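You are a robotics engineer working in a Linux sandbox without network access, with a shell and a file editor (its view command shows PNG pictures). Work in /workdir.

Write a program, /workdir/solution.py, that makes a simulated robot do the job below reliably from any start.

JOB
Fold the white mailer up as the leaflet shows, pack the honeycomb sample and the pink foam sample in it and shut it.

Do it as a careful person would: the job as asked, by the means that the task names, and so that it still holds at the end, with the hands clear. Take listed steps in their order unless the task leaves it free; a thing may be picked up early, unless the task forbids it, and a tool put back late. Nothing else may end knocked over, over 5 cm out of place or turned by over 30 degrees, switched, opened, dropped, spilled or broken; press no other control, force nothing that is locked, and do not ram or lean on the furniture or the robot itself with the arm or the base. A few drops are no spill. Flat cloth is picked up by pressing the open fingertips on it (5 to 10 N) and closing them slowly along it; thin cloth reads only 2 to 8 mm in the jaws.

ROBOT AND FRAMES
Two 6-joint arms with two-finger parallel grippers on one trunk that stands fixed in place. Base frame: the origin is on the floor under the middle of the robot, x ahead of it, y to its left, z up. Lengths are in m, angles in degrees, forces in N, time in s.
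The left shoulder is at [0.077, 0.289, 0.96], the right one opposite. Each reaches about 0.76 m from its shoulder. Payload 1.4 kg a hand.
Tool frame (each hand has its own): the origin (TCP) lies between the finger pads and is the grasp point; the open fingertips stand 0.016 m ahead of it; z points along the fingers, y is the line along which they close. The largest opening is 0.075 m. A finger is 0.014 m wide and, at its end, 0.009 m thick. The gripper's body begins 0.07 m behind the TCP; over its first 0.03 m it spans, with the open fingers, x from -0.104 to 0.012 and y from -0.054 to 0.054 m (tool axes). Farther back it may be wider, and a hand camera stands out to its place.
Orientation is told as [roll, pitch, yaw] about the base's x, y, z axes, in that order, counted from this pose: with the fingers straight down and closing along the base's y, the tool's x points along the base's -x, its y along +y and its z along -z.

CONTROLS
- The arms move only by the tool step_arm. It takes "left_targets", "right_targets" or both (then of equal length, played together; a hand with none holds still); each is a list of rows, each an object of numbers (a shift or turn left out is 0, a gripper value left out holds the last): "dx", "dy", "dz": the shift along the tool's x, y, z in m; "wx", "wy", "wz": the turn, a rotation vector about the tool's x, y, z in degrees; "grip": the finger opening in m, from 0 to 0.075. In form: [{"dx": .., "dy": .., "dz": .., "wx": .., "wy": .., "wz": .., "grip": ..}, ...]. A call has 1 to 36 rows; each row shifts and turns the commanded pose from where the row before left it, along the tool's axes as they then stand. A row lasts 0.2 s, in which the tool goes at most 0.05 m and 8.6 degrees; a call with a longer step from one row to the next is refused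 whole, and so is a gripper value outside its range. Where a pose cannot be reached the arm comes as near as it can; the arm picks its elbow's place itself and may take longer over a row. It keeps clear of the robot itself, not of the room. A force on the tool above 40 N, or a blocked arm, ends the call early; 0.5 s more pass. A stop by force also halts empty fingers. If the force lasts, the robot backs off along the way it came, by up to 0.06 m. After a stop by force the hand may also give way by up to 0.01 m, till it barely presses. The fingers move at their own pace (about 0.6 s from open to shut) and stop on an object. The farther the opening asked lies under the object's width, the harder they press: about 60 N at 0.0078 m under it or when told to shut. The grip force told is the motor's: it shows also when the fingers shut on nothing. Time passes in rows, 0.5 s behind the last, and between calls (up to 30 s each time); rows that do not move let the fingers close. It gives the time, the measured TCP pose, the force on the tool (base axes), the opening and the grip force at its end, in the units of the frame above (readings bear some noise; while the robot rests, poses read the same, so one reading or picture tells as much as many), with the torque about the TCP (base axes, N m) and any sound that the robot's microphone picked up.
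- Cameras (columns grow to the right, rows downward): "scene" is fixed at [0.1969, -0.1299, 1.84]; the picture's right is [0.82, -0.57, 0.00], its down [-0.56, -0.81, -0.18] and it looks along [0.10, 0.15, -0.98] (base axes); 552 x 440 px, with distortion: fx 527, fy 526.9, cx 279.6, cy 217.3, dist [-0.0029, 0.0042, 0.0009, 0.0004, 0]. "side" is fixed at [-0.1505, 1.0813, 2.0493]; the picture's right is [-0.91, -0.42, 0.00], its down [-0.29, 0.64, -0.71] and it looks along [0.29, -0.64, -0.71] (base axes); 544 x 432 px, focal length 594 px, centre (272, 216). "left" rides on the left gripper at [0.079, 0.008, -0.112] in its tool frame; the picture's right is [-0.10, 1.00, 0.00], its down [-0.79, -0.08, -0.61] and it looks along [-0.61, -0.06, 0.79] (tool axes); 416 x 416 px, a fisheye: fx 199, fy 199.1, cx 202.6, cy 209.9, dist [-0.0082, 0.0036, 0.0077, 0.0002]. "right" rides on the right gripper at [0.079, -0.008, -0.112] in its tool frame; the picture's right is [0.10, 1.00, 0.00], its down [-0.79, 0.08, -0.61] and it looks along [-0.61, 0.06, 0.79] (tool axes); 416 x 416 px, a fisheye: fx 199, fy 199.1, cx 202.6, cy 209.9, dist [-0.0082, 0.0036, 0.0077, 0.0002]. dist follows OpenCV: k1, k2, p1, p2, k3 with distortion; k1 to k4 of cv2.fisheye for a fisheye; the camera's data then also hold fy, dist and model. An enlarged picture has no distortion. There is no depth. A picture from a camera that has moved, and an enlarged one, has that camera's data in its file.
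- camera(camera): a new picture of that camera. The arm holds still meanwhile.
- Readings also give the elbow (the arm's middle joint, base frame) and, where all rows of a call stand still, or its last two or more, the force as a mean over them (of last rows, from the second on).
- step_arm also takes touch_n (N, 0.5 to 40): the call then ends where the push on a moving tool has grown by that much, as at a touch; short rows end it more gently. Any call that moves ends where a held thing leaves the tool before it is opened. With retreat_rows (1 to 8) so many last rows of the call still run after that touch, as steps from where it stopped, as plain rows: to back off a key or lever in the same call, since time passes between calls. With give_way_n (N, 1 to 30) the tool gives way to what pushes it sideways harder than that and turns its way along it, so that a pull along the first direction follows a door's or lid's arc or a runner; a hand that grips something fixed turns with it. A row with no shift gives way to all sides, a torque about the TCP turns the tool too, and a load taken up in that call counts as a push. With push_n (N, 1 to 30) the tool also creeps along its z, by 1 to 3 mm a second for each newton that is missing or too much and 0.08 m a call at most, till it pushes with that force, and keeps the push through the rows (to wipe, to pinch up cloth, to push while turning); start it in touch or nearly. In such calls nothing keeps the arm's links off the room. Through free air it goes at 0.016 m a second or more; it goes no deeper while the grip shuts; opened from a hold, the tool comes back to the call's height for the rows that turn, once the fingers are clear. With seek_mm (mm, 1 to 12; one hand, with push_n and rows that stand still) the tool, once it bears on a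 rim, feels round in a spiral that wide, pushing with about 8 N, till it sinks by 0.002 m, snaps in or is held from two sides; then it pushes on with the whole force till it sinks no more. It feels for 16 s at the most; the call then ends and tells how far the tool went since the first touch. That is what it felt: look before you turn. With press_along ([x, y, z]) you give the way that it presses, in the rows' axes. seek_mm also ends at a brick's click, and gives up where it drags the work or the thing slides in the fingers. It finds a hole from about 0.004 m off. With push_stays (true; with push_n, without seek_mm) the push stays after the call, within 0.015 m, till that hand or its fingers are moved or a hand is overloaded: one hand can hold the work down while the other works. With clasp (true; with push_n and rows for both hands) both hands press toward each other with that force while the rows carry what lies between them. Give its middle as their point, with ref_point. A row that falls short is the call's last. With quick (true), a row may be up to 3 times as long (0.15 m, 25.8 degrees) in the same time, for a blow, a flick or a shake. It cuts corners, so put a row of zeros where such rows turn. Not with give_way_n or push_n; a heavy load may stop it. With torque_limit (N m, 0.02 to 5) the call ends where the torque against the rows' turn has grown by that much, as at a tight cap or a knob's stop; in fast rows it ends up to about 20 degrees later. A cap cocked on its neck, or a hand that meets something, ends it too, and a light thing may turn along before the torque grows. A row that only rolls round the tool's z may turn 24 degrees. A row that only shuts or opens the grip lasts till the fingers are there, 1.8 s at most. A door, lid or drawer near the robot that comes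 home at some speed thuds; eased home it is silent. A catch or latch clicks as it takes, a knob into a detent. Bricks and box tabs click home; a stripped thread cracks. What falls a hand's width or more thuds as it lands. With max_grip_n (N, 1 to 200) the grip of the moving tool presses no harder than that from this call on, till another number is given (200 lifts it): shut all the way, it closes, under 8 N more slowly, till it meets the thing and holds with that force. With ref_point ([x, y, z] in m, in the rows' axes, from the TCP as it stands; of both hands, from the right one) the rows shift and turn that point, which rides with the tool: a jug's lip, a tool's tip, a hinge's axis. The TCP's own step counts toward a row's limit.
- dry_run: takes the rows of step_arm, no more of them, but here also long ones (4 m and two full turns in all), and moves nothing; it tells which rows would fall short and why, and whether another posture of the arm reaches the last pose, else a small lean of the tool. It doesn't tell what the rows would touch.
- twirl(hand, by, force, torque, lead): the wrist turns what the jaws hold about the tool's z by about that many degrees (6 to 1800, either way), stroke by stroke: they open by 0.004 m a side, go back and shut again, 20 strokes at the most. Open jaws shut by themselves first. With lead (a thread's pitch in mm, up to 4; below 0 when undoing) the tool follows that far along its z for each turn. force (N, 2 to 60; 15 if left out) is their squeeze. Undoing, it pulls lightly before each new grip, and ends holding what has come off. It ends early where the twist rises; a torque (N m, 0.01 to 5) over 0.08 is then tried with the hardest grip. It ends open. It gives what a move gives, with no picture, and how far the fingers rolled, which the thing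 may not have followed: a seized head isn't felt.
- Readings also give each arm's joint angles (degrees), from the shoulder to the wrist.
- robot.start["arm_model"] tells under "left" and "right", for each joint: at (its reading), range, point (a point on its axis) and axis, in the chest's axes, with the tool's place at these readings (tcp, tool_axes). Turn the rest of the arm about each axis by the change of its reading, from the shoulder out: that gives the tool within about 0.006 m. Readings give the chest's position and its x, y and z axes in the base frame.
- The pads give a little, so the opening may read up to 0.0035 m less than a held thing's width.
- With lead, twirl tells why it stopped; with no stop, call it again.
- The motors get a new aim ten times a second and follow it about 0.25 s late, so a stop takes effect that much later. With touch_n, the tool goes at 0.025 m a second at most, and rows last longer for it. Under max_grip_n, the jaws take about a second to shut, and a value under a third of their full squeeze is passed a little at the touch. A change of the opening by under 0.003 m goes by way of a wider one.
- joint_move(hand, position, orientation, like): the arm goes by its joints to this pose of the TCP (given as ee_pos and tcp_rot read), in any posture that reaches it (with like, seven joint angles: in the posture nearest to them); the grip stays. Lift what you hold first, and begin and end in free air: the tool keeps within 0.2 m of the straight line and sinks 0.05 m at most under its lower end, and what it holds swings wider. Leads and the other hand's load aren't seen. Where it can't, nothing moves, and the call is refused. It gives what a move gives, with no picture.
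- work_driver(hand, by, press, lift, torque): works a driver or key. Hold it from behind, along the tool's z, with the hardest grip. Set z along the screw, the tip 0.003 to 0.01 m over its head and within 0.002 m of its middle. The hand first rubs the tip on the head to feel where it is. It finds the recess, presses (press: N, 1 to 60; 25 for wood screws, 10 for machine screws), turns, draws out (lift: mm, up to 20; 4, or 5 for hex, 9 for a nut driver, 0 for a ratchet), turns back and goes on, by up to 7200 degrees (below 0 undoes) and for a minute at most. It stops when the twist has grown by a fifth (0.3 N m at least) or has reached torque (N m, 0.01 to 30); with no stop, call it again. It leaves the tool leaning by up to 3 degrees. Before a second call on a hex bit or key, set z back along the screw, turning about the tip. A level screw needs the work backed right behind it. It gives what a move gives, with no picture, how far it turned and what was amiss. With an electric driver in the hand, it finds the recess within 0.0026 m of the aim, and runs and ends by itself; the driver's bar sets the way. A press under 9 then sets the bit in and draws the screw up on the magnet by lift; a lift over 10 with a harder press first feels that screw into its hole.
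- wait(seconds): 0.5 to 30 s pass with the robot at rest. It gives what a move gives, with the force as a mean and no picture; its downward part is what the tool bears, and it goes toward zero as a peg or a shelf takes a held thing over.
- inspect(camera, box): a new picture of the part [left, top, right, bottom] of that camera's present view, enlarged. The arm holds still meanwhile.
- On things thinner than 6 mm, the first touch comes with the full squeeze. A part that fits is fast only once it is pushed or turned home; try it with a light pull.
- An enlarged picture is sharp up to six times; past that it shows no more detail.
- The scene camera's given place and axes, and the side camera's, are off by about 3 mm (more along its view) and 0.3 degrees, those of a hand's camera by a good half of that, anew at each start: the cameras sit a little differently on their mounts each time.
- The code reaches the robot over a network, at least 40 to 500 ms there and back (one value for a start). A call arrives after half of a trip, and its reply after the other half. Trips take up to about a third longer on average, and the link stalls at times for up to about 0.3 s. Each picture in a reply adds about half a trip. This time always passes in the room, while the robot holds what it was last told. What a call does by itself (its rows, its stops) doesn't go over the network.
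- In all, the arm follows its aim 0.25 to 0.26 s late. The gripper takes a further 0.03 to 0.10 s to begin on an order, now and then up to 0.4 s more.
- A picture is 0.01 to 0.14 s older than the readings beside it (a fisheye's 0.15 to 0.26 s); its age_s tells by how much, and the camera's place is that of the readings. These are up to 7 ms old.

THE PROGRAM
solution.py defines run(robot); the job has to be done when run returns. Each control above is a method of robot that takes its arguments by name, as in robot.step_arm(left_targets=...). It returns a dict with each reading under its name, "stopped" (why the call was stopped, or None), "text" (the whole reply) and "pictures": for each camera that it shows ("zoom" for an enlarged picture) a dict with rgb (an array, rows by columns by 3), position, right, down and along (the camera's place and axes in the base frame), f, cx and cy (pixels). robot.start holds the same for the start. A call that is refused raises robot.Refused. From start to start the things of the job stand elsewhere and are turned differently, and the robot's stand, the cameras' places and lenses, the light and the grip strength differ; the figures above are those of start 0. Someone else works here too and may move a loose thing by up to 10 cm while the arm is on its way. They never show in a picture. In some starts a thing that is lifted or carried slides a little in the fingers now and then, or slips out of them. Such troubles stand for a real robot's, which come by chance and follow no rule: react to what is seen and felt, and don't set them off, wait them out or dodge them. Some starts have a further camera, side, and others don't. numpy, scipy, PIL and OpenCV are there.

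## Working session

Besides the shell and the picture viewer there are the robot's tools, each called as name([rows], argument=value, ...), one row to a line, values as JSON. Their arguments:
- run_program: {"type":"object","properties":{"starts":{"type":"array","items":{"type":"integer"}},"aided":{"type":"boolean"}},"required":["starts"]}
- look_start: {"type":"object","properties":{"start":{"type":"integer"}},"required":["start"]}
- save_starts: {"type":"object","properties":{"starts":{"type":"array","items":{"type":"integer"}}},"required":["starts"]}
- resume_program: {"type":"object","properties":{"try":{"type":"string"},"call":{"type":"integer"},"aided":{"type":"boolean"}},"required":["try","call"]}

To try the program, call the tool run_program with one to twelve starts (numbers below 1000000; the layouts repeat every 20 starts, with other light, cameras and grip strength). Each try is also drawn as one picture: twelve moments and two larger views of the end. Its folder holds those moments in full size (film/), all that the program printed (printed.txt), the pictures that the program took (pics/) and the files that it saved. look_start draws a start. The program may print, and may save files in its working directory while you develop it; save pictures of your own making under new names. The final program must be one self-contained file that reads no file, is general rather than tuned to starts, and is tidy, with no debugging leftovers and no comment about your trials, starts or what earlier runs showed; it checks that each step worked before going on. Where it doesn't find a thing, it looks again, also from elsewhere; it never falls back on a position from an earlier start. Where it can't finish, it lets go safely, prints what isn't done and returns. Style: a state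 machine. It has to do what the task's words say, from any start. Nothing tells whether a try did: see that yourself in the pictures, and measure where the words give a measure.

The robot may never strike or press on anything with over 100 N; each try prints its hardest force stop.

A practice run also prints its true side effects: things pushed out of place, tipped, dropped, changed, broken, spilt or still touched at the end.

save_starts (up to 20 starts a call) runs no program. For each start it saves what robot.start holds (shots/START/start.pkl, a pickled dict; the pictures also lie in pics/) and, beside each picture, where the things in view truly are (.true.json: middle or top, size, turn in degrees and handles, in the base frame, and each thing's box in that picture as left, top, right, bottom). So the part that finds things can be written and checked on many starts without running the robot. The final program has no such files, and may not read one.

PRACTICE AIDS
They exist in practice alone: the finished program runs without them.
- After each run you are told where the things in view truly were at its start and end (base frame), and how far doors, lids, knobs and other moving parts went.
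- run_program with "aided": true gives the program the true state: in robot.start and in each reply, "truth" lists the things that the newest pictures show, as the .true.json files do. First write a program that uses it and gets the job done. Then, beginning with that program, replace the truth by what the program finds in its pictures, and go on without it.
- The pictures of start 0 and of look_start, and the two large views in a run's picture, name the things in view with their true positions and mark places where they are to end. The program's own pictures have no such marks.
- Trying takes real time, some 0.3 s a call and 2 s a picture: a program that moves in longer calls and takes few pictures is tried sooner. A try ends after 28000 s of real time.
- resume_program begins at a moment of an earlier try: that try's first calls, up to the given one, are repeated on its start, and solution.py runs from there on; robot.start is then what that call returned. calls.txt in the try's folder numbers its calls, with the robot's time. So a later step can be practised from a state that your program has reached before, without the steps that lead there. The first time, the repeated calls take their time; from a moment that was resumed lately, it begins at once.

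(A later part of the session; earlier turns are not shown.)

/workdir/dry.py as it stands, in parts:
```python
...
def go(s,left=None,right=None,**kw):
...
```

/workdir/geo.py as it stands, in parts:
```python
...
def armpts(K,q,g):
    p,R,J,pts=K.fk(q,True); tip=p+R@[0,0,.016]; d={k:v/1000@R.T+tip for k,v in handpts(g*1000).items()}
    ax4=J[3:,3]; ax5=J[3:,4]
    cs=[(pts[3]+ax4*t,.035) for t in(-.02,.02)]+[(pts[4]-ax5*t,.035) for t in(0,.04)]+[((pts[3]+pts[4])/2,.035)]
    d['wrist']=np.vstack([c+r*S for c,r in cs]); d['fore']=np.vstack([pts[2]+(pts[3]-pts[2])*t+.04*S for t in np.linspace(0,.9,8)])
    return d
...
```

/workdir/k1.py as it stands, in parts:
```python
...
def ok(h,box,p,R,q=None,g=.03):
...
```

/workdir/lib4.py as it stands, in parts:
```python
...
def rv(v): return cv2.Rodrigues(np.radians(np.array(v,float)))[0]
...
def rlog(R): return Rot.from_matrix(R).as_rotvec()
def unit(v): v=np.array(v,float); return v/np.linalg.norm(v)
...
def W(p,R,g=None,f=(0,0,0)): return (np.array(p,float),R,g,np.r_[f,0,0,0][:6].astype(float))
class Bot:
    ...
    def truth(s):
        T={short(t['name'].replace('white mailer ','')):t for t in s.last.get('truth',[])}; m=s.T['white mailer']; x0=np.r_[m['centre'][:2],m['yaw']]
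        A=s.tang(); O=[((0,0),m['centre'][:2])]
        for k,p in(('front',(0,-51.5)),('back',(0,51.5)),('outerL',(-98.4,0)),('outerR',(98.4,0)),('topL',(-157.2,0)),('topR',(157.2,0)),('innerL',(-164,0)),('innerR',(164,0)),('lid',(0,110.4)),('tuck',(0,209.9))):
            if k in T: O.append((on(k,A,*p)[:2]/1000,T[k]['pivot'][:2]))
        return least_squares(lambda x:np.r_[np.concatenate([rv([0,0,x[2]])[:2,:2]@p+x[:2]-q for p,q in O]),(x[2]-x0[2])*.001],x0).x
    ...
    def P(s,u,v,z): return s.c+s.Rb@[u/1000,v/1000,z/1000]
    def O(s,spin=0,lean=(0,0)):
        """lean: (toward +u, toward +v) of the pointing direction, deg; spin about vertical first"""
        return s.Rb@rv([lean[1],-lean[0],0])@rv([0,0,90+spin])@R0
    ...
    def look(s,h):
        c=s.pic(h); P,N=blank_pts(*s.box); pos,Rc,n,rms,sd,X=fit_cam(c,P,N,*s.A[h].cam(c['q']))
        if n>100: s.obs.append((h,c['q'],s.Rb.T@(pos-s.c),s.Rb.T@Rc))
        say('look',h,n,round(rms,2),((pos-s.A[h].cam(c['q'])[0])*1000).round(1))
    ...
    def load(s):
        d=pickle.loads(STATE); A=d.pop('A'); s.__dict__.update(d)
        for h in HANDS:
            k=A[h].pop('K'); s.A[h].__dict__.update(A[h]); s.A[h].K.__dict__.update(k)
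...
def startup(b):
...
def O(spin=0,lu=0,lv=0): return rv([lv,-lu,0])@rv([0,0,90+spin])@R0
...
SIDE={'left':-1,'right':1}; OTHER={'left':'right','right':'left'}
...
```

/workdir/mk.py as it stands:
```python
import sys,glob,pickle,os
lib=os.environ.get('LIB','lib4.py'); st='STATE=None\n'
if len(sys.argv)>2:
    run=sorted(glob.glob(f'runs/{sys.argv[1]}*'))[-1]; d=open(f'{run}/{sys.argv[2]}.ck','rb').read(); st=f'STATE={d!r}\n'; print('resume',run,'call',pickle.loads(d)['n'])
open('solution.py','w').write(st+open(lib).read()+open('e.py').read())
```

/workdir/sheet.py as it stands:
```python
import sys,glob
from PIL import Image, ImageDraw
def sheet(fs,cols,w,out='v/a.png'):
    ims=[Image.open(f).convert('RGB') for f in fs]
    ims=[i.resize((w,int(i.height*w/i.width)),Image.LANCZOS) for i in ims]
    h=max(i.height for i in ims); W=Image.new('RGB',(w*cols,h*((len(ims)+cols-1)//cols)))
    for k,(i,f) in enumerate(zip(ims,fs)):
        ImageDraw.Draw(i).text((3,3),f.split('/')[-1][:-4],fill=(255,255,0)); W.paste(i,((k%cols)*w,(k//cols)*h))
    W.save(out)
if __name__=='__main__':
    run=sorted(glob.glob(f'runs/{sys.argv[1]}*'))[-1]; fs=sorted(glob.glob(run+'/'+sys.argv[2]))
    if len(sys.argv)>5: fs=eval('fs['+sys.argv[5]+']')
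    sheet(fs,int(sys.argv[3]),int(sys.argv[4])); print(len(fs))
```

```bash
cd /workdir; ./lg 'fear|bear|outer|top|inner|wing'; python sheet.py 060 'pics/*zoom.png' 3 420
```

```text
355 stop r[47.2 59.7 0.7] F[-0. -0.1 9.2] Fr12 g0.0/38 front=91 back=83 tuck=61 | box [-0.4 -2.5] -1.5 
357 above l[46.1 64.6 188.8] F[0.1 0.1 -1.2] Fr5 g40.0/0 front=91 back=83 tuck=64 | box [-0.7 -2.4] -1.5 
358 0 l[45.8 63.2 182. ] F[0.3 -0.3 0.6] Fr3 g40.0/0 front=91 back=83 tuck=72 | box [-0.7 -2.4] -1.5 
359 1 l[46.9 49. 169.9] F[0.4 -0.2 1.7] Fr5 g40.0/0 front=91 back=84 lid=5 tuck=90 | box [-1. -2.5] -1.9 
360 2 l[46.3 31.5 160.4] F[0.5 -0.7 3.1] Fr6 g40.0/0 front=91 back=89 lid=7 tuck=97 | box [-0.9 -2.6] -1.9 
361 3 l[45.4 16.3 150.3] F[0.6 -0.8 4.3] Fr6 g40.0/0 front=91 back=91 lid=13 tuck=102 | box [-1. -2.6] -1.8 
362 4 l[45.3 9.6 141.6] F[0.6 -1.2 4.6] Fr6 g40.0/0 front=91 back=91 lid=19 tuck=109 | box [-1. -2.6] -1.8 
363 5 l[44.7 9.4 140.6] F[0.1 -2.1 4.7] Fr5 g40.0/0 front=91 back=91 lid=20 tuck=112 | box [-1. -2.5] -1.9 
364 5 l[45. 8.9 139.3] F[0.2 -1.1 4.3] Fr4 g40.0/0 front=91 back=91 lid=20 tuck=114 | box [-1. -2.4] -1.9 
365 5 l[44.6 6.9 137.9] F[0.2 -0.6 4.2] Fr4 g40.0/0 front=91 back=91 lid=19 tuck=114 | box [-1. -2.5] -1.9 
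366 6 l[43.5 -1.5 129.5] F[-0. -1.1 3. ] Fr4 g40.0/0 front=91 back=91 lid=22 tuck=115 | box [-1.4 -2.3] -1.9 
367 7 l[43.5 -3.7 122.6] F[-0.4 -1.2 3.3] Fr4 g40.1/0 front=91 back=91 lid=26 tuck=121 | box [-1.4 -2.4] -1.9 
368 7 l[43.6 -4. 121.8] F[-0.5 -0.3 3.4] Fr3 g40.1/0 front=91 back=91 lid=26 tuck=122 | box [-1.4 -2.4] -1.9 
369 7 l[44.1 -4.8 121.3] F[-0.7 0.2 4.1] Fr4 g40.0/1 front=91 back=91 lid=26 tuck=122 | box [-1.4 -2.3] -1.9 
370 7 l[44.4 -6.3 120.6] F[-0.8 0.5 4.5] Fr5 g40.6/3 front=91 back=91 lid=27 tuck=121 | box [-1.4 -2.4] -1.9 
371 8 l[44.5 -10.7 111.5] F[-1.1 -0.6 4.8] Fr4 g38.0/4 front=91 back=91 lid=34 tuck=124 | box [-0.9 -2.3] -1.6 
372 8 l[45.1 -11.7 110.6] F[-1. -0.2 5. ] Fr4 g37.7/4 front=91 back=91 lid=35 tuck=124 | box [-0.5 -2.5] -1.9 
373 9 l[46.2 -16.9 98.9] F[-0.9 -0.5 4.7] Fr6 g43.0/2 front=91 back=91 lid=43 tuck=121 | box [0.6 -1.6] -1.9 
374 10 l[46.1 -23.3 88.9] F[-0.9 -1.2 5.3] Fr4 g38.4/4 front=91 back=91 lid=55 tuck=119 | box [1.3 -1.9] -1.7 
375 11 l[46.4 -27.7 78.9] F[-0.5 -0. 4.1] Fr5 g38.8/4 front=91 back=91 lid=65 tuck=114 | box [1.5 -1.7] -0.7 
CKPT in 375
376 71 l[46.2 -29. 78.4] F[0. 1.1 2.5] Fr3 g38.9/4 front=90 back=91 lid=68 tuck=108 | box [2.1 -1.8] -0.9 
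377 75 l[48.2 -33.4 76.1] F[-0.2 1.5 4.3] Fr5 g59.9/1 front=82 back=91 lid=65 tuck=98 | box [2. -0.7] -0.9 
378 82 l[44.7 -41.7 61. ] F[0. 1.2 4.8] Fr5 g60.0/1 front=82 back=91 lid=80 tuck=95 | box [-0.8 -3.6] -0.8 
379 88 l[41.9 -45.5 49.8] F[0. 1.4 4.1] Fr4 g60.0/1 front=82 back=91 lid=91 tuck=88 | box [-3.5 -6.1] -0.9 
380 91 l[41.9 -46.1 48.9] F[-0.1 0.5 8.7] Fr9 g60.0/1 front=82 back=91 lid=91 tuck=88 | box [-3.5 -6.1] -0.9 
381 92 l[41.3 -46.5 47.6] F[-0.1 0.3 13.2] Fr14 g60.0/1 front=82 back=91 lid=91 tuck=88 | box [-3.5 -6.1] -0.9 
384 rest l[42.3 -47. 52.2] F[-0.5 -0.5 2.8] Fr2 g60.0/0 front=82 back=91 lid=91 tuck=88 | box [-3.6 -7.1] -0.9 
385 rest l[42.4 -46.3 110.7] F[-0.6 0. 1.6] Fr2 g60.0/0 front=82 back=91 lid=91 tuck=88 | box [-3.5 -7. ] -1.0 
388 later front=82 back=91 lid=91 tuck=88 | box [-3.4 -6.9] -1.1 
CKPT shut 389
3
```

View /workdir/v/a.png

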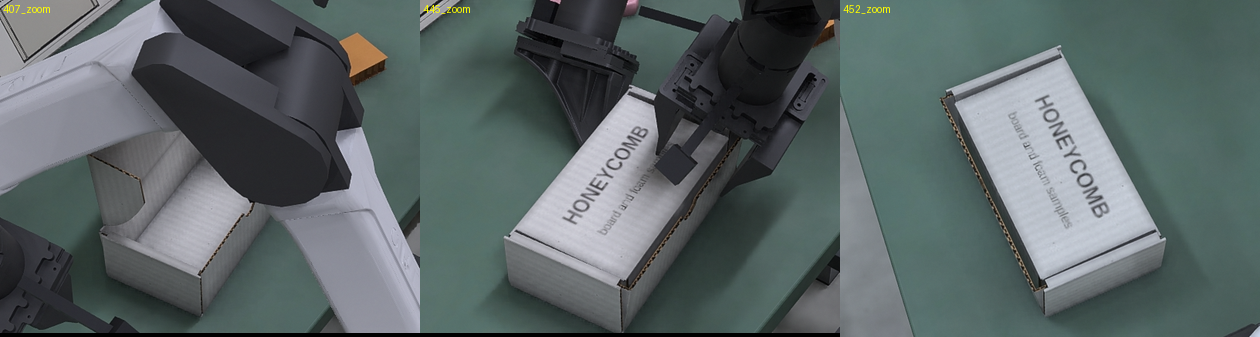

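```bash
cd /workdir; cp e.py e_close.py
cat top.py | head -40; ls shots/0 shots/0/pics; python - <<'E'
import pickle,json,glob
for i in range(20):
    s=pickle.load(open(f'/workdir/shots/{i}/start.pkl','rb')); T={}
    for f in glob.glob(f'/workdir/shots/{i}/pics/*.true.json'):
        d=json.load(open(f)); d=d if isinstance(d,list) else d.get('things',d)
        for t in d: T[t['name']]=t
    c=s['pictures']['scene']
    g=lambda k:(T[k]['centre'][:2],T[k]['yaw']) if k in T else None
    print(i,g('white mailer'),g('honeycomb sample'),g('pink foam sample'),[round(x,2) for x in c['position']],c['rgb'].shape[:2],round(c['f']),'side' in s['pictures'],[k for k in T if 'mailer' not in k and 'sample' not in k])
E
```

```text
import json,pickle,glob,numpy as np,cv2,sys
STATE=None
exec(open('lib1.py').read().replace("TXT=open('log.txt','w')",""))
tiles=[]
for i in range(20):
    T={}
    for f in glob.glob(f'shots/{i}/pics/*.true.json'):
        for t in json.load(open(f))['things']: T[t['name']]=t
    d=pickle.load(open(f'shots/{i}/start.pkl','rb'))
    s=.004; xs=np.arange(.9,.0,-s); ys=np.arange(.75,-.55,-s); X,Y=np.meshgrid(xs,ys,indexing='ij'); P=np.stack([X,Y,X*0+.74],-1)
    ims=[]
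    for k in('side','scene'):
        c=d['pictures'][k]; xy=project(c,P); ims.append(samp(c['rgb'],xy))
    im=np.where((ims[1].max(-1)>75)[...,None],ims[1],ims[0]).copy()
    px=lambda p:np.stack([(.75-p[...,1])/s,(.9-p[...,0])/s],-1).round().astype(np.int32)
    m=T['white mailer']; cv2.polylines(im,[px(OUT@rv([0,0,m['yaw']])[:2,:2].T+m['centre'][:2])],True,(0,0,255),1)
    for n,t in T.items():
        if not n.startswith('white'):
            cv2.polylines(im,[px(np.array([[1,1],[1,-1],[-1,-1],[-1,1]])*np.array(t['size'][:2])/2@rv([0,0,t['yaw']])[:2,:2].T+t['centre'][:2])],True,(255,0,0),1)
            if 'sample' not in n: print(i,n,t['centre'],t['size'])
    for y in(0,): cv2.line(im,tuple(map(int,px(np.array([0.,y])))),tuple(map(int,px(np.array([.9,y])))),(255,255,0),1)
    cv2.line(im,tuple(map(int,px(np.array([.4,.75])))),tuple(map(int,px(np.array([.4,-.55])))),(255,255,0),1)
    cv2.putText(im,str(i),(4,14),0,.5,(255,255,0),1); tiles.append(im)
cv2.imwrite('v/a.png',np.vstack([np.hstack(tiles[r*5:r*5+5]) for r in range(4)])[...,::-1])
shots/0:
pics
start.pkl

shots/0/pics:
000_left.json
000_left.png
000_left.true.json
000_right.json
000_right.png
000_right.true.json
000_scene.json
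000_scene.png
000_scene.true.json
000_side.json
000_side.png
000_side.true.json
0 ([0.282, 0.13], -78.0) ([0.477, -0.117], -173.0) ([0.349, -0.198], -133.0) [np.float64(0.2), np.float64(-0.13), np.float64(1.84)] (440, 552) 527 True []
1 ([0.375, 0.073], -99.0) ([0.36, -0.284], 16.0) ([0.5, -0.159], -178.0) [np.float64(0.52), np.float64(-0.13), np.float64(1.76)] (440, 552) 514 True []
2 ([0.472, 0.02], -71.0) ([0.426, -0.273], -38.0) ([0.578, -0.295], -157.0) [np.float64(0.23), np.float64(-0.11), np.float64(1.88)] (440, 552) 546 True []
3 ([0.307, 0.084], -82.0) ([0.266, -0.246], 96.0) ([0.395, -0.238], -124.0) [np.float64(0.08), np.float64(-0.01), np.float64(1.73)] (440, 552) 491 True []
4 ([0.45, 0.091], -93.0) ([0.439, -0.214], 53.0) ([0.571, -0.188], -37.0) [np.float64(0.16), np.float64(0.23), np.float64(2.12)] (440, 552) 598 True []
5 ([0.246, 0.066], -101.0) ([0.328, -0.19], 29.0) ([0.491, -0.204], 88.0) [np.float64(0.14), np.float64(-0.37), np.float64(1.76)] (440, 552) 598 True []
6 ([0.373, 0.12], -64.0) ([0.34, -0.236], -135.0) ([0.511, -0.169], -63.0) [np.float64(0.59), np.float64(0.13), np.float64(1.78)] (440, 552) 418 True []
7 ([0.259, 0.119], -90.0) ([0.289, -0.193], -43.0) ([0.453, -0.149], 153.0) [np.float64(0.08), np.float64(-0.02), np.float64(1.69)] (440, 552) 519 True []
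8 ([0.336, 0.141], -88.0) ([0.268, -0.16], -103.0) ([0.372, -0.289], 164.0) [np.float64(0.2), np.float64(0.34), np.float64(1.7)] (440, 552) 458 True []
9 ([0.285, 0.219], -82.0) ([0.294, -0.115], 53.0) ([0.484, 0.035], 161.0) [np.float64(0.24), np.float64(-0.04), np.float64(1.92)] (440, 552) 306 True ['glue pot', 'rubber stamp']
10 ([0.341, 0.286], -58.0) ([0.454, -0.172], 14.0) ([0.319, -0.073], -7.0) [np.float64(0.36), np.float64(0.33), np.float64(1.78)] (440, 552) 431 True []
11 ([0.275, 0.092], -108.0) ([0.278, -0.309], -87.0) ([0.494, -0.243], 66.0) [np.float64(0.21), np.float64(0.48), np.float64(1.61)] (440, 552) 435 True []
12 ([0.37, 0.199], -115.0) ([0.368, -0.232], -121.0) ([0.492, -0.073], -169.0) [np.float64(-0.01), np.float64(-0.83), np.float64(1.83)] (440, 552) 598 True []
13 ([0.28, 0.195], -65.0) ([0.282, -0.213], -83.0) ([0.462, -0.171], 97.0) [np.float64(0.09), np.float64(-0.12), np.float64(1.86)] (440, 552) 500 True []
14 ([0.425, 0.027], -117.0) ([0.448, -0.252], 76.0) ([0.561, -0.263], 45.0) [np.float64(0.29), np.float64(-0.03), np.float64(1.79)] (440, 552) 488 True []
15 ([0.373, 0.06], -62.0) ([0.566, -0.186], 129.0) ([0.445, -0.225], 125.0) [np.float64(0.2), np.float64(-0.26), np.float64(1.81)] (440, 552) 530 True []
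16 ([0.399, 0.235], -107.0) ([0.455, -0.013], 161.0) ([0.483, -0.175], 93.0) [np.float64(0.66), np.float64(0.03), np.float64(1.81)] (440, 552) 467 True []
17 ([0.334, 0.203], -83.0) ([0.384, -0.205], -142.0) ([0.404, -0.075], 30.0) [np.float64(0.13), np.float64(-0.33), np.float64(1.78)] (440, 552) 527 True ['glue pot']
18 ([0.456, 0.037], -74.0) ([0.381, -0.276], -162.0) ([0.539, -0.329], -54.0) [np.float64(0.12), np.float64(0.04), np.float64(1.82)] (440, 552) 487 True []
19 ([0.319, 0.122], -91.0) ([0.42, -0.144], 72.0) ([0.605, -0.082], 38.0) [np.float64(0.24), np.float64(-0.33), np.float64(1.76)] (440, 552) 566 True []
```

```bash
cd /workdir; python top.py
```

```text
9 glue pot [0.546, -0.5, 1.009] [0.11, 0.107, 0.09]
9 rubber stamp [0.496, -0.68, 1.003] [0.062, 0.031, 0.078]
17 glue pot [0.596, -0.55, 1.009] [0.11, 0.107, 0.09]
```

View /workdir/v/a.png

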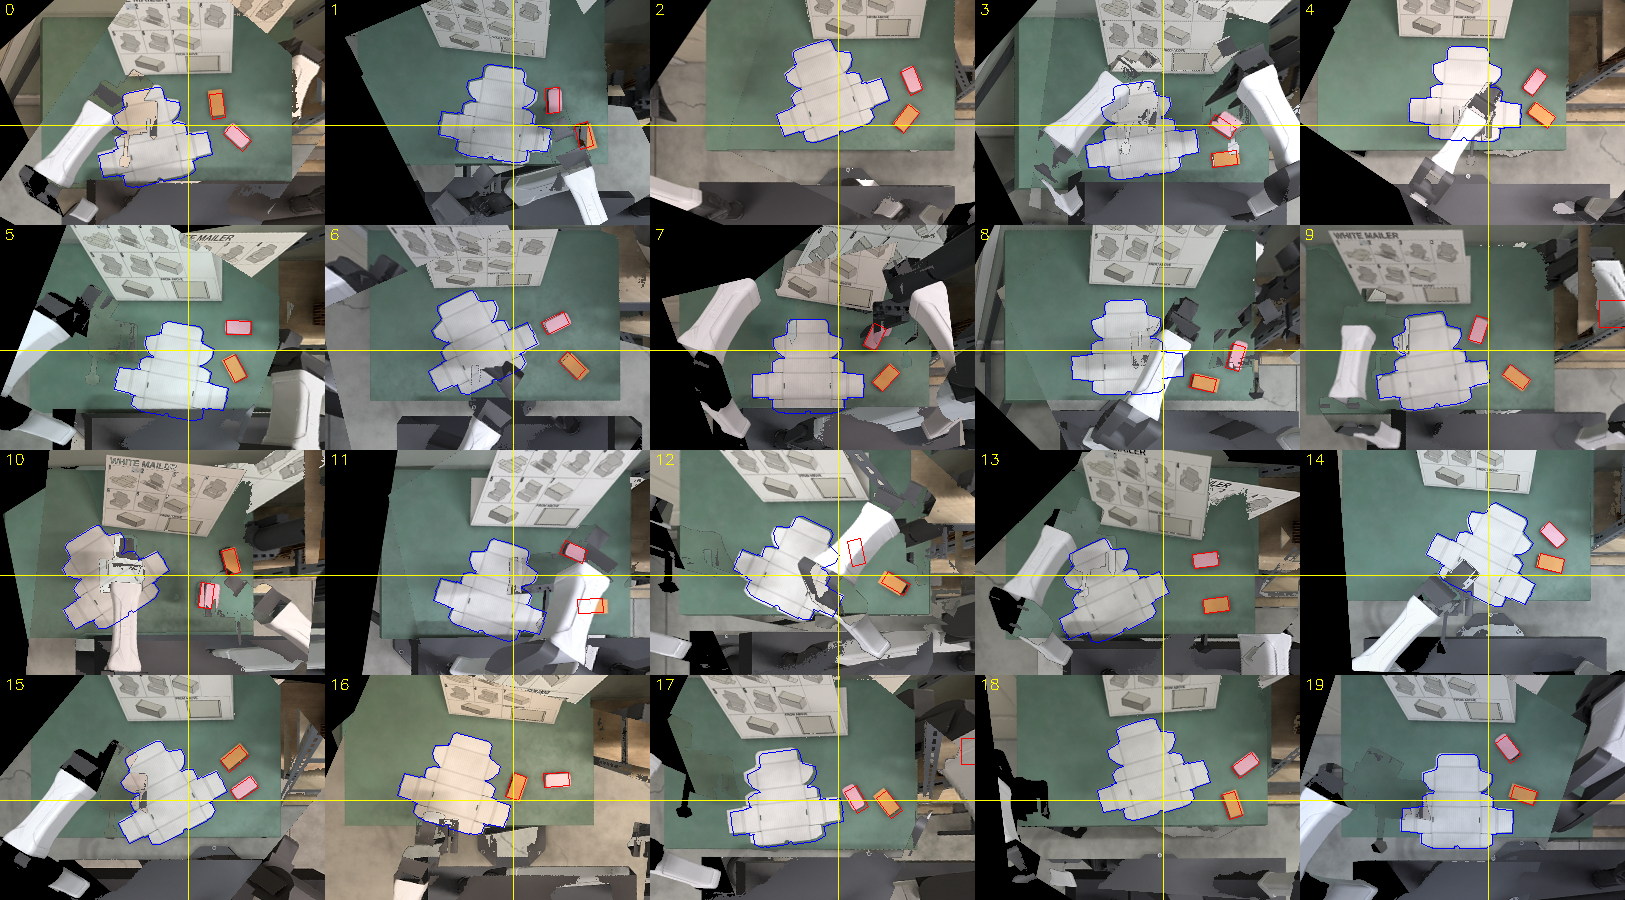

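```bash
cd /workdir; cat > k7.py <<'E'
from k1 import *
rs=np.random.RandomState(1); out={}
for h in HANDS:
    s=SIDE[h]; L=[]
    while len(L)<26:
        p=np.array([rs.uniform(.27,.52),rs.uniform(-.02,.42) if h=='left' else rs.uniform(-.1,.24),.74+rs.choice([.045,.06,.1,.17])])
        R=rv([0,0,-90])@O(rs.uniform(-110,110),-s*rs.uniform(-10,60),rs.uniform(-10,35))
        q=ok(h,(0,0,0),(p-[0,0,.74])*1000,R)
        if q is None: continue
        pts=geo.armpts(KK[h],q,0.)
        if min(P[:,2].min() for P in pts.values())<.775 or max(P[:,0].max() for P in pts.values())>.6 or min(np.maximum(Q[:,0]-.169,Q[:,2]-.845).min() for Q in pts.values())<.025: continue
        if abs(q[5])>1.8 or abs(q[3])>1.35 or q[2]<.7: continue
        c=p+R@[.079,0,-.128]; al=R@[-.61,0,.79]
        if unit([.39,.17,.74]-c)@al<.72: continue
        L.append((p,R,q))
    O_=[L.pop(0)]
    while L: O_.append(L.pop(int(np.argmin([np.abs(x[2]-O_[-1][2]).max() for x in L]))))
    out[h]=[(x[0].round(3).tolist(),np.degrees(rlog(x[1])).round(1).tolist()) for x in O_]
    print(np.degrees([x[2] for x in O_]).round().min(0),np.degrees([x[2] for x in O_]).round().max(0))
open('e.py','w').write(f'POSES={out}\n'+'''
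def run(robot):
    b=Bot(robot); park=startup(b); D=[]
    for h in HANDS:
        a=b.A[h]
        for p,r in POSES[h]:
            b.go(**{h:[W(p,rv(r),0)]},v=.035,w=7,hold=5); n=len(b.obs); b.look(h)
            if len(b.obs)>n: D.append(b.obs[-1]+(a.qc.copy(),a.qd.copy(),a.side.copy()))
        b.go(**{h:[park[h]]},v=.04,w=8)
    pickle.dump(dict(D=D,box=b.box,true=b.truth(),start={k:v for k,v in robot.start.items() if k!='truth'}),open('cal.pkl','wb'))
''')
E
python k7.py; python dry.py | cut -c1-150; python mk.py
```

```text
[ -20.  -11.   50.  -24.   37. -100.] [ 55.  64. 158.  77.  99. 100.]
[ 12.  12.  46. -35.  33. -47.] [ 57.  68. 144.  52.  98. 101.]
Traceback (most recent call last):
  File "/workdir/dry.py", line 34, in <module>
    run(R_())
    ~~~^^^^^^
  File "<string>", line 4, in run
  File "<string>", line 274, in startup
  File "/workdir/dry.py", line 25, in go
    for (k,p),d in geo.clear(globals(),parts[h],s.c,s.Rb,A).items():
                                                ^^^
AttributeError: 'Bot' object has no attribute 'c'
```

run_program(starts=[8,17,19], aided=true)

```text
start 8: the program ran to its end; ended at 271 s after 131 calls; force stops 0; side effects: none; picture: runs/061_start8/film.png
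truly, at the start (base frame, m): white mailer middle [0.336, 0.141, 0.741], turned -88.0 degrees; honeycomb sample middle [0.268, -0.16, 0.749], turned -103.0 degrees; white mailer inside top [0.34, 0.141, 0.743], turned -88.0 degrees; pink foam sample middle [0.372, -0.289, 0.748], turned 164.0 degrees; white mailer front wall middle [0.255, 0.138, 0.741], turned to 0.0 degrees (shut 90.0, open 0.0); white mailer right inner wall middle [0.343, -0.052, 0.741], turned to -0.0 degrees (shut 90.0, open 0.0); white mailer right wall top middle [0.342, -0.02, 0.741], turned to -0.0 degrees (shut 90.0, open 0.0); white mailer right front ear middle [0.261, 0.021, 0.741], turned to -0.0 degrees (shut 90.0, open 0.0); white mailer right outer wall middle [0.34, 0.013, 0.741], turned to -0.0 degrees (shut 90.0, open 0.0); white mailer back wall middle [0.417, 0.143, 0.741], turned to -0.0 degrees (shut 90.0, open 0.0); white mailer right back ear middle [0.42, 0.026, 0.741], turned to 0.0 degrees (shut 90.0, open 0.0); white mailer left front ear middle [0.253, 0.255, 0.741], turned to -0.0 degrees (shut 90.0, open 0.0); white mailer left outer wall middle [0.332, 0.269, 0.741], turned to -0.0 degrees (shut 90.0, open 0.0); white mailer left back ear middle [0.412, 0.261, 0.741], turned to 0.0 degrees (shut 90.0, open 0.0); white mailer left wall top middle [0.331, 0.301, 0.741], turned to -0.0 degrees (shut 90.0, open 0.0); white mailer lid middle [0.497, 0.146, 0.741], turned to -0.0 degrees (shut 90.0, open 0.0)
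truly, at the end (base frame, m): white mailer middle [0.336, 0.141, 0.741], turned -88.0 degrees; honeycomb sample middle [0.268, -0.16, 0.749], turned -103.0 degrees; white mailer inside top [0.34, 0.141, 0.743], turned -88.0 degrees; pink foam sample middle [0.372, -0.289, 0.748], turned 164.0 degrees; white mailer left inner wall middle [0.33, 0.333, 0.741], turned to -0.0 degrees (shut 90.0, open 0.0); white mailer left wall top middle [0.331, 0.301, 0.741], turned to -0.0 degrees (shut 90.0, open 0.0); white mailer left outer wall middle [0.332, 0.269, 0.741], turned to -0.0 degrees (shut 90.0, open 0.0); white mailer left front ear middle [0.253, 0.255, 0.741], turned to -0.0 degrees (shut 90.0, open 0.0); white mailer left back ear middle [0.412, 0.261, 0.741], turned to 0.0 degrees (shut 90.0, open 0.0); white mailer right inner wall middle [0.343, -0.052, 0.741], turned to -0.0 degrees (shut 90.0, open 0.0); white mailer left lid wing middle [0.493, 0.254, 0.741], turned to 0.0 degrees (shut 90.0, open 0.0); white mailer right wall top middle [0.342, -0.02, 0.741], turned to -0.0 degrees (shut 90.0, open 0.0); white mailer front wall middle [0.255, 0.138, 0.741], turned to 0.0 degrees (shut 90.0, open 0.0); white mailer right outer wall middle [0.34, 0.013, 0.741], turned to -0.0 degrees (shut 90.0, open 0.0); white mailer right front ear middle [0.261, 0.021, 0.741], turned to -0.0 degrees (shut 90.0, open 0.0); white mailer back wall middle [0.417, 0.143, 0.741], turned to -0.0 degrees (shut 90.0, open 0.0)
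truly, parts that move: white mailer front wall turns from 90 (shut) to 0 (open) degrees: 0 at the start, 0 to 0 on the way, 0 at the end; white mailer right inner wall turns from 90 (shut) to 0 (open) degrees: -0 at the start, -0 to -0 on the way, -0 at the end; white mailer right wall top turns from 90 (shut) to 0 (open) degrees: -0 at the start, -0 to -0 on the way, -0 at the end; white mailer right front ear turns from 90 (shut) to 0 (open) degrees: -0 at the start, -0 to -0 on the way, -0 at the end; white mailer right outer wall turns from 90 (shut) to 0 (open) degrees: -0 at the start, -0 to -0 on the way, -0 at the end; white mailer back wall turns from 90 (shut) to 0 (open) degrees: -0 at the start, -0 to -0 on the way, -0 at the end; white mailer right back ear turns from 90 (shut) to 0 (open) degrees: 0 at the start, 0 to 0 on the way, 0 at the end; white mailer left front ear turns from 90 (shut) to 0 (open) degrees: -0 at the start, -0 to -0 on the way, -0 at the end

start 17: the program crashed; ended at 5 s after 3 calls; force stops 0; side effects: none; picture: runs/061_start17/film.png
truly, at the start (base frame, m): white mailer middle [0.334, 0.203, 0.741], turned -83.0 degrees; honeycomb sample middle [0.384, -0.205, 0.749], turned -142.0 degrees; white mailer inside top [0.338, 0.204, 0.743], turned -83.0 degrees; pink foam sample middle [0.404, -0.075, 0.748], turned 30.0 degrees; white mailer left outer wall middle [0.318, 0.33, 0.741], turned to -0.0 degrees (shut 90.0, open 0.0); white mailer left back ear middle [0.398, 0.33, 0.741], turned to 0.0 degrees (shut 90.0, open 0.0); white mailer left wall top middle [0.314, 0.363, 0.741], turned to -0.0 degrees (shut 90.0, open 0.0); white mailer back wall middle [0.415, 0.214, 0.741], turned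 to -0.0 degrees (shut 90.0, open 0.0); white mailer left front ear middle [0.241, 0.31, 0.741], turned to -0.0 degrees (shut 90.0, open 0.0); white mailer left inner wall middle [0.31, 0.395, 0.741], turned to -0.0 degrees (shut 90.0, open 0.0); white mailer left lid wing middle [0.48, 0.331, 0.741], turned to 0.0 degrees (shut 90.0, open 0.0); white mailer front wall middle [0.254, 0.193, 0.741], turned to 0.0 degrees (shut 90.0, open 0.0); glue pot middle [0.596, -0.55, 1.009], turned 90.0 degrees; white mailer lid middle [0.494, 0.224, 0.741], turned to -0.0 degrees (shut 90.0, open 0.0); white mailer right back ear middle [0.428, 0.097, 0.741], turned to 0.0 degrees (shut 90.0, open 0.0); white mailer right outer wall middle [0.351, 0.076, 0.741], turned to -0.0 degrees (shut 90.0, open 0.0)
truly, at the end (base frame, m): white mailer middle [0.334, 0.203, 0.741], turned -83.0 degrees; honeycomb sample middle [0.384, -0.205, 0.749], turned -142.0 degrees; white mailer inside top [0.338, 0.204, 0.743], turned -83.0 degrees; pink foam sample middle [0.404, -0.075, 0.748], turned 30.0 degrees; white mailer left wall top middle [0.314, 0.363, 0.741], turned to -0.0 degrees (shut 90.0, open 0.0); white mailer left inner wall middle [0.31, 0.395, 0.741], turned to -0.0 degrees (shut 90.0, open 0.0); white mailer left outer wall middle [0.318, 0.33, 0.741], turned to -0.0 degrees (shut 90.0, open 0.0); white mailer left back ear middle [0.398, 0.33, 0.741], turned to 0.0 degrees (shut 90.0, open 0.0); white mailer left front ear middle [0.241, 0.31, 0.741], turned to -0.0 degrees (shut 90.0, open 0.0); white mailer left lid wing middle [0.48, 0.331, 0.741], turned to 0.0 degrees (shut 90.0, open 0.0); white mailer back wall middle [0.415, 0.214, 0.741], turned to -0.0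 degrees (shut 90.0, open 0.0); white mailer front wall middle [0.254, 0.193, 0.741], turned to 0.0 degrees (shut 90.0, open 0.0); white mailer lid middle [0.494, 0.224, 0.741], turned to -0.0 degrees (shut 90.0, open 0.0); glue pot middle [0.596, -0.55, 1.009], turned 90.0 degrees; white mailer tuck flap middle [0.569, 0.233, 0.741], turned to -0.0 degrees (shut 90.0, open 0.0); white mailer right back ear middle [0.428, 0.097, 0.741], turned to 0.0 degrees (shut 90.0, open 0.0)
truly, parts that move: white mailer left outer wall turns from 90 (shut) to 0 (open) degrees: -0 at the start, -0 to -0 on the way, -0 at the end; white mailer left back ear turns from 90 (shut) to 0 (open) degrees: 0 at the start, 0 to 0 on the way, 0 at the end; white mailer left wall top turns from 90 (shut) to 0 (open) degrees: -0 at the start, -0 to -0 on the way, -0 at the end; white mailer back wall turns from 90 (shut) to 0 (open) degrees: -0 at the start, -0 to -0 on the way, -0 at the end; white mailer left front ear turns from 90 (shut) to 0 (open) degrees: -0 at the start, -0 to -0 on the way, -0 at the end; white mailer left inner wall turns from 90 (shut) to 0 (open) degrees: -0 at the start, -0 to -0 on the way, -0 at the end; white mailer left lid wing turns from 90 (shut) to 0 (open) degrees: 0 at the start, 0 to 0 on the way, 0 at the end; white mailer front wall turns from 90 (shut) to 0 (open) degrees: 0 at the start, 0 to 0 on the way, 0 at the end
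Traceback (most recent call last):
  File "solution.py", line 392, in run
    b=Bot(robot); park=startup(b); D=[]
                       ~~~~~~~^^^
  File "solution.py", line 275, in startup
    b.go(left=[park['left']],right=[park['right']],v=.04,w=8)
    ~~~~^^^^^^^^^^^^^^^^^^^^^^^^^^^^^^^^^^^^^^^^^^^^^^^^^^^^^
  File "solution.py", line 200, in go
    s.send(poses,hold,**kw)
    ~~~~~~^^^^^^^^^^^^^^^^^
  File "solution.py", line 180, in send
    if stops>(3 if 'held' in r['stopped'] else 0): raise RuntimeError('stopped')
                                                   ^^^^^^^^^^^^^^^^^^^^^^^^^^^^^
RuntimeError: stopped

start 19: the program ran to its end; ended at 218 s after 131 calls; force stops 0; side effects: none; picture: runs/061_start19/film.png
truly, at the start (base frame, m): white mailer middle [0.319, 0.122, 0.741], turned -91.0 degrees; honeycomb sample middle [0.42, -0.144, 0.749], turned 72.0 degrees; white mailer inside top [0.323, 0.122, 0.743], turned -91.0 degrees; pink foam sample middle [0.605, -0.082, 0.748], turned 38.0 degrees; white mailer front wall middle [0.238, 0.123, 0.741], turned to -0.0 degrees (shut 90.0, open 0.0); white mailer back wall middle [0.4, 0.121, 0.741], turned to -0.0 degrees (shut 90.0, open 0.0); white mailer left outer wall middle [0.32, 0.25, 0.741], turned to -0.0 degrees (shut 90.0, open 0.0); white mailer left front ear middle [0.241, 0.24, 0.741], turned to -0.0 degrees (shut 90.0, open 0.0); white mailer right outer wall middle [0.318, -0.006, 0.741], turned to -0.0 degrees (shut 90.0, open 0.0); white mailer left back ear middle [0.4, 0.238, 0.741], turned to 0.0 degrees (shut 90.0, open 0.0); white mailer right front ear middle [0.238, 0.005, 0.741], turned to -0.0 degrees (shut 90.0, open 0.0); white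 mailer left wall top middle [0.321, 0.283, 0.741], turned to -0.0 degrees (shut 90.0, open 0.0); white mailer right back ear middle [0.397, 0.004, 0.741], turned to 0.0 degrees (shut 90.0, open 0.0); white mailer right wall top middle [0.317, -0.039, 0.741], turned to -0.0 degrees (shut 90.0, open 0.0); white mailer lid middle [0.48, 0.12, 0.741], turned to -0.0 degrees (shut 90.0, open 0.0); white mailer left inner wall middle [0.321, 0.315, 0.741], turned to -0.0 degrees (shut 90.0, open 0.0)
truly, at the end (base frame, m): white mailer middle [0.319, 0.122, 0.741], turned -91.0 degrees; honeycomb sample middle [0.42, -0.144, 0.749], turned 72.0 degrees; white mailer inside top [0.323, 0.122, 0.743], turned -91.0 degrees; pink foam sample middle [0.605, -0.082, 0.748], turned 38.0 degrees; white mailer left inner wall middle [0.321, 0.315, 0.741], turned to -0.0 degrees (shut 90.0, open 0.0); white mailer left wall top middle [0.321, 0.283, 0.741], turned to -0.0 degrees (shut 90.0, open 0.0); white mailer left outer wall middle [0.32, 0.25, 0.741], turned to -0.0 degrees (shut 90.0, open 0.0); white mailer left front ear middle [0.241, 0.24, 0.741], turned to -0.0 degrees (shut 90.0, open 0.0); white mailer right inner wall middle [0.317, -0.071, 0.741], turned to -0.0 degrees (shut 90.0, open 0.0); white mailer left back ear middle [0.4, 0.238, 0.741], turned to 0.0 degrees (shut 90.0, open 0.0); white mailer right wall top middle [0.317, -0.039, 0.741], turned to -0.0 degrees (shut 90.0, open 0.0); white mailer right outer wall middle [0.318, -0.006, 0.741], turned to -0.0 degrees (shut 90.0, open 0.0); white mailer left lid wing middle [0.481, 0.229, 0.741], turned to 0.0 degrees (shut 90.0, open 0.0); white mailer right front ear middle [0.238, 0.005, 0.741],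 turned to -0.0 degrees (shut 90.0, open 0.0); white mailer right back ear middle [0.397, 0.004, 0.741], turned to 0.0 degrees (shut 90.0, open 0.0); white mailer front wall middle [0.238, 0.123, 0.741], turned to -0.0 degrees (shut 90.0, open 0.0)
truly, parts that move: white mailer front wall turns from 90 (shut) to 0 (open) degrees: -0 at the start, -0 to -0 on the way, -0 at the end; white mailer back wall turns from 90 (shut) to 0 (open) degrees: -0 at the start, -0 to -0 on the way, -0 at the end; white mailer left outer wall turns from 90 (shut) to 0 (open) degrees: -0 at the start, -0 to -0 on the way, -0 at the end; white mailer left front ear turns from 90 (shut) to 0 (open) degrees: -0 at the start, -0 to -0 on the way, -0 at the end; white mailer right outer wall turns from 90 (shut) to 0 (open) degrees: -0 at the start, -0 to -0 on the way, -0 at the end; white mailer left back ear turns from 90 (shut) to 0 (open) degrees: 0 at the start, 0 to 0 on the way, 0 at the end; white mailer right front ear turns from 90 (shut) to 0 (open) degrees: -0 at the start, -0 to -0 on the way, -0 at the end; white mailer left wall top turns from 90 (shut) to 0 (open) degrees: -0 at the start, -0 to -0 on the way, -0 at the end
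```

```bash
cd /workdir; for r in runs/06[123]*; do echo $r; grep -v '^look' $r/log.txt | cut -c1-200; grep '^look' $r/log.txt | tail -52 | awk '{printf "%s/%s ",$3,$4}'; echo; done
```

```text
runs/061_start17
   ! 3 ['the right forearm leant on something, up to 23 N', 'stopped in row 6 (right hand): the arm was blocked; the commanded pose is now the measured one']
3 STOP l[-166.7    4.2  205.5] r[0 0 0] F[11.1  2.4  7.3] Fr2 g0.1/43 r[ 560.6 -104.4  199.6] r[-1  0 -4] F[18.8 -6.9 -8.3] Fr3 g0.0/44  | box [0. 0.] 0.0 

runs/061_start19
cal left [ 0.55 -0.37  0.67  0.5  -0.48 -1.77] [-2.   0.6 -0.1]
cal right [-1.02  0.14  0.36  3.36  0.66  1.06] [ 1.9  1.7 -3. ]
box [  0.3112   0.1182 -91.5727] [-0.008  -0.0037 -0.9168] rms 0.91
150/0.23 194/0.27 166/0.2 159/0.22 107/0.18 164/0.26 198/0.2 144/0.22 209/0.24 165/0.22 153/0.27 100/0.22 112/0.18 157/0.25 164/0.22 109/0.23 136/0.25 140/0.22 178/0.2 159/0.23 142/0.24 129/0.19 148/0.24 157/0.18 213/0.21 129/0.21 190/0.25 161/0.23 178/0.25 192/0.2 226/0.22 153/0.19 197/0.18 189/0.18 194/0.22 188/0.16 180/0.14 187/0.16 177/0.15 157/0.2 179/0.18 159/0.2 200/0.19 147/0.21 154/0.17 218/0.19 174/0.23 111/0.22 180/0.17 115/0.14 110/0.15 128/0.28 
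runs/061_start8
cal left [-0.94 -0.36  0.42 -1.82 -1.59  1.59] [ 2.2 -0.  -6.4]
cal right [-0.87  0.6  -0.26 -0.81 -0.73 -0.43] [-1.7  1.5 -1.2]
box [  0.3431   0.1402 -88.1912] [ 0.0068 -0.0004 -0.0331] rms 1.13
183/0.22 207/0.18 201/0.19 184/0.17 130/0.14 208/0.25 248/0.19 174/0.22 269/0.23 221/0.2 213/0.21 158/0.21 169/0.16 178/0.21 176/0.21 132/0.28 145/0.24 179/0.22 232/0.19 213/0.21 192/0.22 207/0.23 218/0.2 227/0.21 266/0.17 225/0.18 241/0.27 213/0.28 225/0.27 252/0.25 268/0.22 196/0.23 273/0.19 256/0.21 264/0.25 242/0.21 251/0.16 243/0.15 238/0.17 208/0.21 219/0.19 218/0.22 263/0.22 214/0.18 190/0.22 278/0.2 224/0.23 122/0.23 230/0.16 155/0.18 140/0.2 170/0.23 
```

```bash
cd /workdir; ls -la --time-style=full-iso runs/061_start*/{solution.py,log.txt,film.png} runs/061_start*/pics/*008* | awk '{print $7,$9}'; python - <<'E'
import pickle,numpy as np
np.set_printoptions(precision=2,suppress=True,linewidth=200)
for i in range(20):
    s=pickle.load(open(f'/workdir/shots/{i}/start.pkl','rb'))
    print(i,*[(np.array(s[h+'_ee_pos']),np.array(s[h+'_joint angles']).round()[[0,1,3,4,5,6]]) for h in('left','right')],np.array(s['chest position']))
E
```

```text
00:00:00.000000000 runs/061_start17/film.png
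13:37:05.810198875 runs/061_start17/log.txt
13:36:59.482781920 runs/061_start17/solution.py
00:00:00.000000000 runs/061_start19/film.png
13:41:19.826211031 runs/061_start19/log.txt
00:00:00.000000000 runs/061_start19/pics/008_left.json
00:00:00.000000000 runs/061_start19/pics/008_left.png
13:36:58.380112348 runs/061_start19/solution.py
00:00:00.000000000 runs/061_start8/film.png
13:41:58.942212903 runs/061_start8/log.txt
13:36:59.352664009 runs/061_start8/solution.py
0 (array([0.31, 0.11, 0.98]), array([32., 17., 85., 78., 89., 32.])) (array([ 0.21, -0.5 ,  1.  ]), array([-46.,   2.,  98.,  79.,  91., -45.])) [-0.   -0.    0.96]
1 (array([0.26, 0.06, 1.  ]), array([44., 16., 81., 83., 89., 43.])) (array([ 0.35, -0.18,  0.95]), array([20., 19., 89., 72., 90., 20.])) [-0.    0.    0.96]
2 (array([0.36, 0.46, 0.95]), array([-25.,  25.,  81.,  74.,  90., -24.])) (array([ 0.22, -0.5 ,  0.98]), array([-44.,   4., 100.,  76.,  91., -43.])) [0.   0.   0.96]
3 (array([0.32, 0.09, 0.95]), array([35., 22., 85., 73., 90., 34.])) (array([ 0.29, -0.16,  1.01]), array([27.,  9., 88., 83., 90., 26.])) [ 0.   -0.    0.96]
4 (array([0.32, 0.09, 0.95]), array([34., 21., 86., 73., 90., 34.])) (array([ 0.25, -0.47,  1.01]), array([-36.,   4.,  94.,  81.,  91., -35.])) [0.   0.   0.96]
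5 (array([0.31, 0.12, 0.95]), array([32., 17., 91., 71., 90., 31.])) (array([ 0.23, -0.48,  0.97]), array([-39.,   3., 103.,  75.,  91., -40.])) [ 0.   -0.    0.96]
6 (array([0.31, 0.1 , 0.95]), array([33., 19., 89., 72., 89., 32.])) (array([ 0.26, -0.46,  0.98]), array([-34.,   4., 101.,  75.,  90., -34.])) [-0.    0.    0.96]
7 (array([0.36, 0.17, 0.95]), array([21., 20., 87., 72., 90., 20.])) (array([ 0.35, -0.18,  0.95]), array([20., 19., 89., 72., 90., 20.])) [ 0.   -0.    0.96]
8 (array([0.31, 0.12, 0.95]), array([31., 16., 93., 71., 89., 30.])) (array([ 0.31, -0.12,  0.95]), array([32., 16., 93., 71., 90., 31.])) [-0.    0.    0.96]
9 (array([0.37, 0.29, 0.95]), array([ 1., 19., 89., 72., 90.,  1.])) (array([ 0.33, -0.51,  0.95]), array([-34.,  23.,  83.,  72.,  90., -33.])) [ 0.   -0.    0.96]
10 (array([0.35, 0.28, 0.95]), array([ 4., 13., 97., 70., 90.,  4.])) (array([ 0.27, -0.03,  0.95]), array([47., 22., 85., 73., 90., 46.])) [-0.    0.    0.96]
11 (array([0.32, 0.11, 0.95]), array([33., 19., 88., 73., 90., 32.])) (array([ 0.33, -0.22,  1.  ]), array([14., 11., 88., 82., 90., 14.])) [0.   0.   0.96]
12 (array([0.34, 0.21, 0.95]), array([16., 14., 96., 70., 90., 16.])) (array([ 0.36, -0.48,  0.95]), array([-28.,  25.,  80.,  75.,  89., -27.])) [-0.    0.    0.96]
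13 (array([0.35, 0.18, 0.95]), array([20., 19., 89., 72., 90., 20.])) (array([ 0.22, -0.48,  0.98]), array([-42.,   1., 104.,  75.,  91., -41.])) [0.   0.   0.96]
14 (array([0.26, 0.08, 1.01]), array([42., 12., 85., 83., 90., 41.])) (array([ 0.23, -0.5 ,  1.01]), array([-43.,   3.,  96.,  80.,  91., -42.])) [-0.   -0.    0.96]
15 (array([0.32, 0.11, 0.98]), array([33., 19., 83., 78., 90., 32.])) (array([ 0.3 , -0.55,  0.95]), array([-41.,  24.,  82.,  74.,  89., -41.])) [0.   0.   0.96]
16 (array([0.32, 0.24, 0.95]), array([ 12.,   8., 103.,  69.,  91.,  12.])) (array([ 0.29, -0.41,  0.95]), array([-22.,   8., 104.,  69.,  91., -21.])) [ 0.   -0.    0.96]
17 (array([0.35, 0.28, 0.95]), array([ 2., 15., 95., 70., 89.,  2.])) (array([ 0.36, -0.47,  0.95]), array([-26.,  25.,  81.,  74.,  91., -26.])) [0.   0.   0.96]
18 (array([0.29, 0.42, 0.95]), array([-23.,   7., 104.,  70.,  90., -22.])) (array([ 0.22, -0.5 ,  1.02]), array([-44.,   4.,  92.,  83.,  91., -43.])) [0.   0.   0.96]
19 (array([0.31, 0.13, 1.  ]), array([30., 14., 85., 81., 89., 30.])) (array([ 0.27, -0.45,  1.01]), array([-30.,   6.,  92.,  83.,  90., -29.])) [0.   0.   0.96]
```

View /workdir/runs/061_start17/film.png

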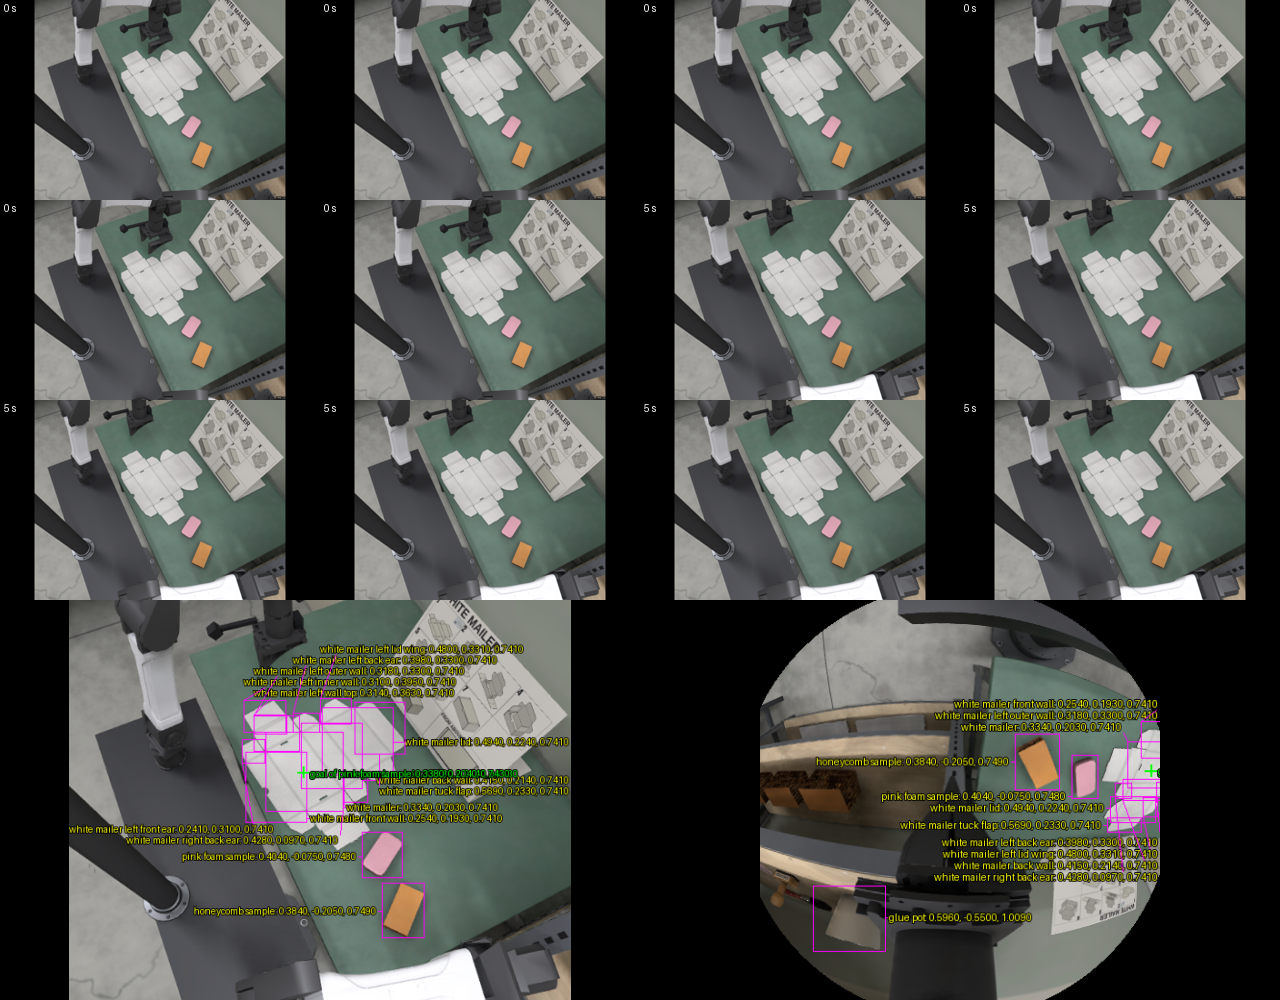

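```bash
cd /workdir; python - <<'E'
import cv2,numpy as np
T=[]
for i in (9,10,12,15,16,17):
    ims=[cv2.imread(f'shots/{i}/pics/000_{k}.png') for k in('side','right')]
    ims=[cv2.resize(m,(int(m.shape[1]*340/m.shape[0]),340)) for m in ims]; m=np.hstack(ims); m=cv2.resize(m,(780,340)); cv2.putText(m,str(i),(5,20),0,.7,(0,255,255),2); T.append(m)
cv2.imwrite('v/a.png',np.vstack([np.hstack(T[r*2:r*2+2]) for r in range(3)]))
E
```

```text
(no output)
```

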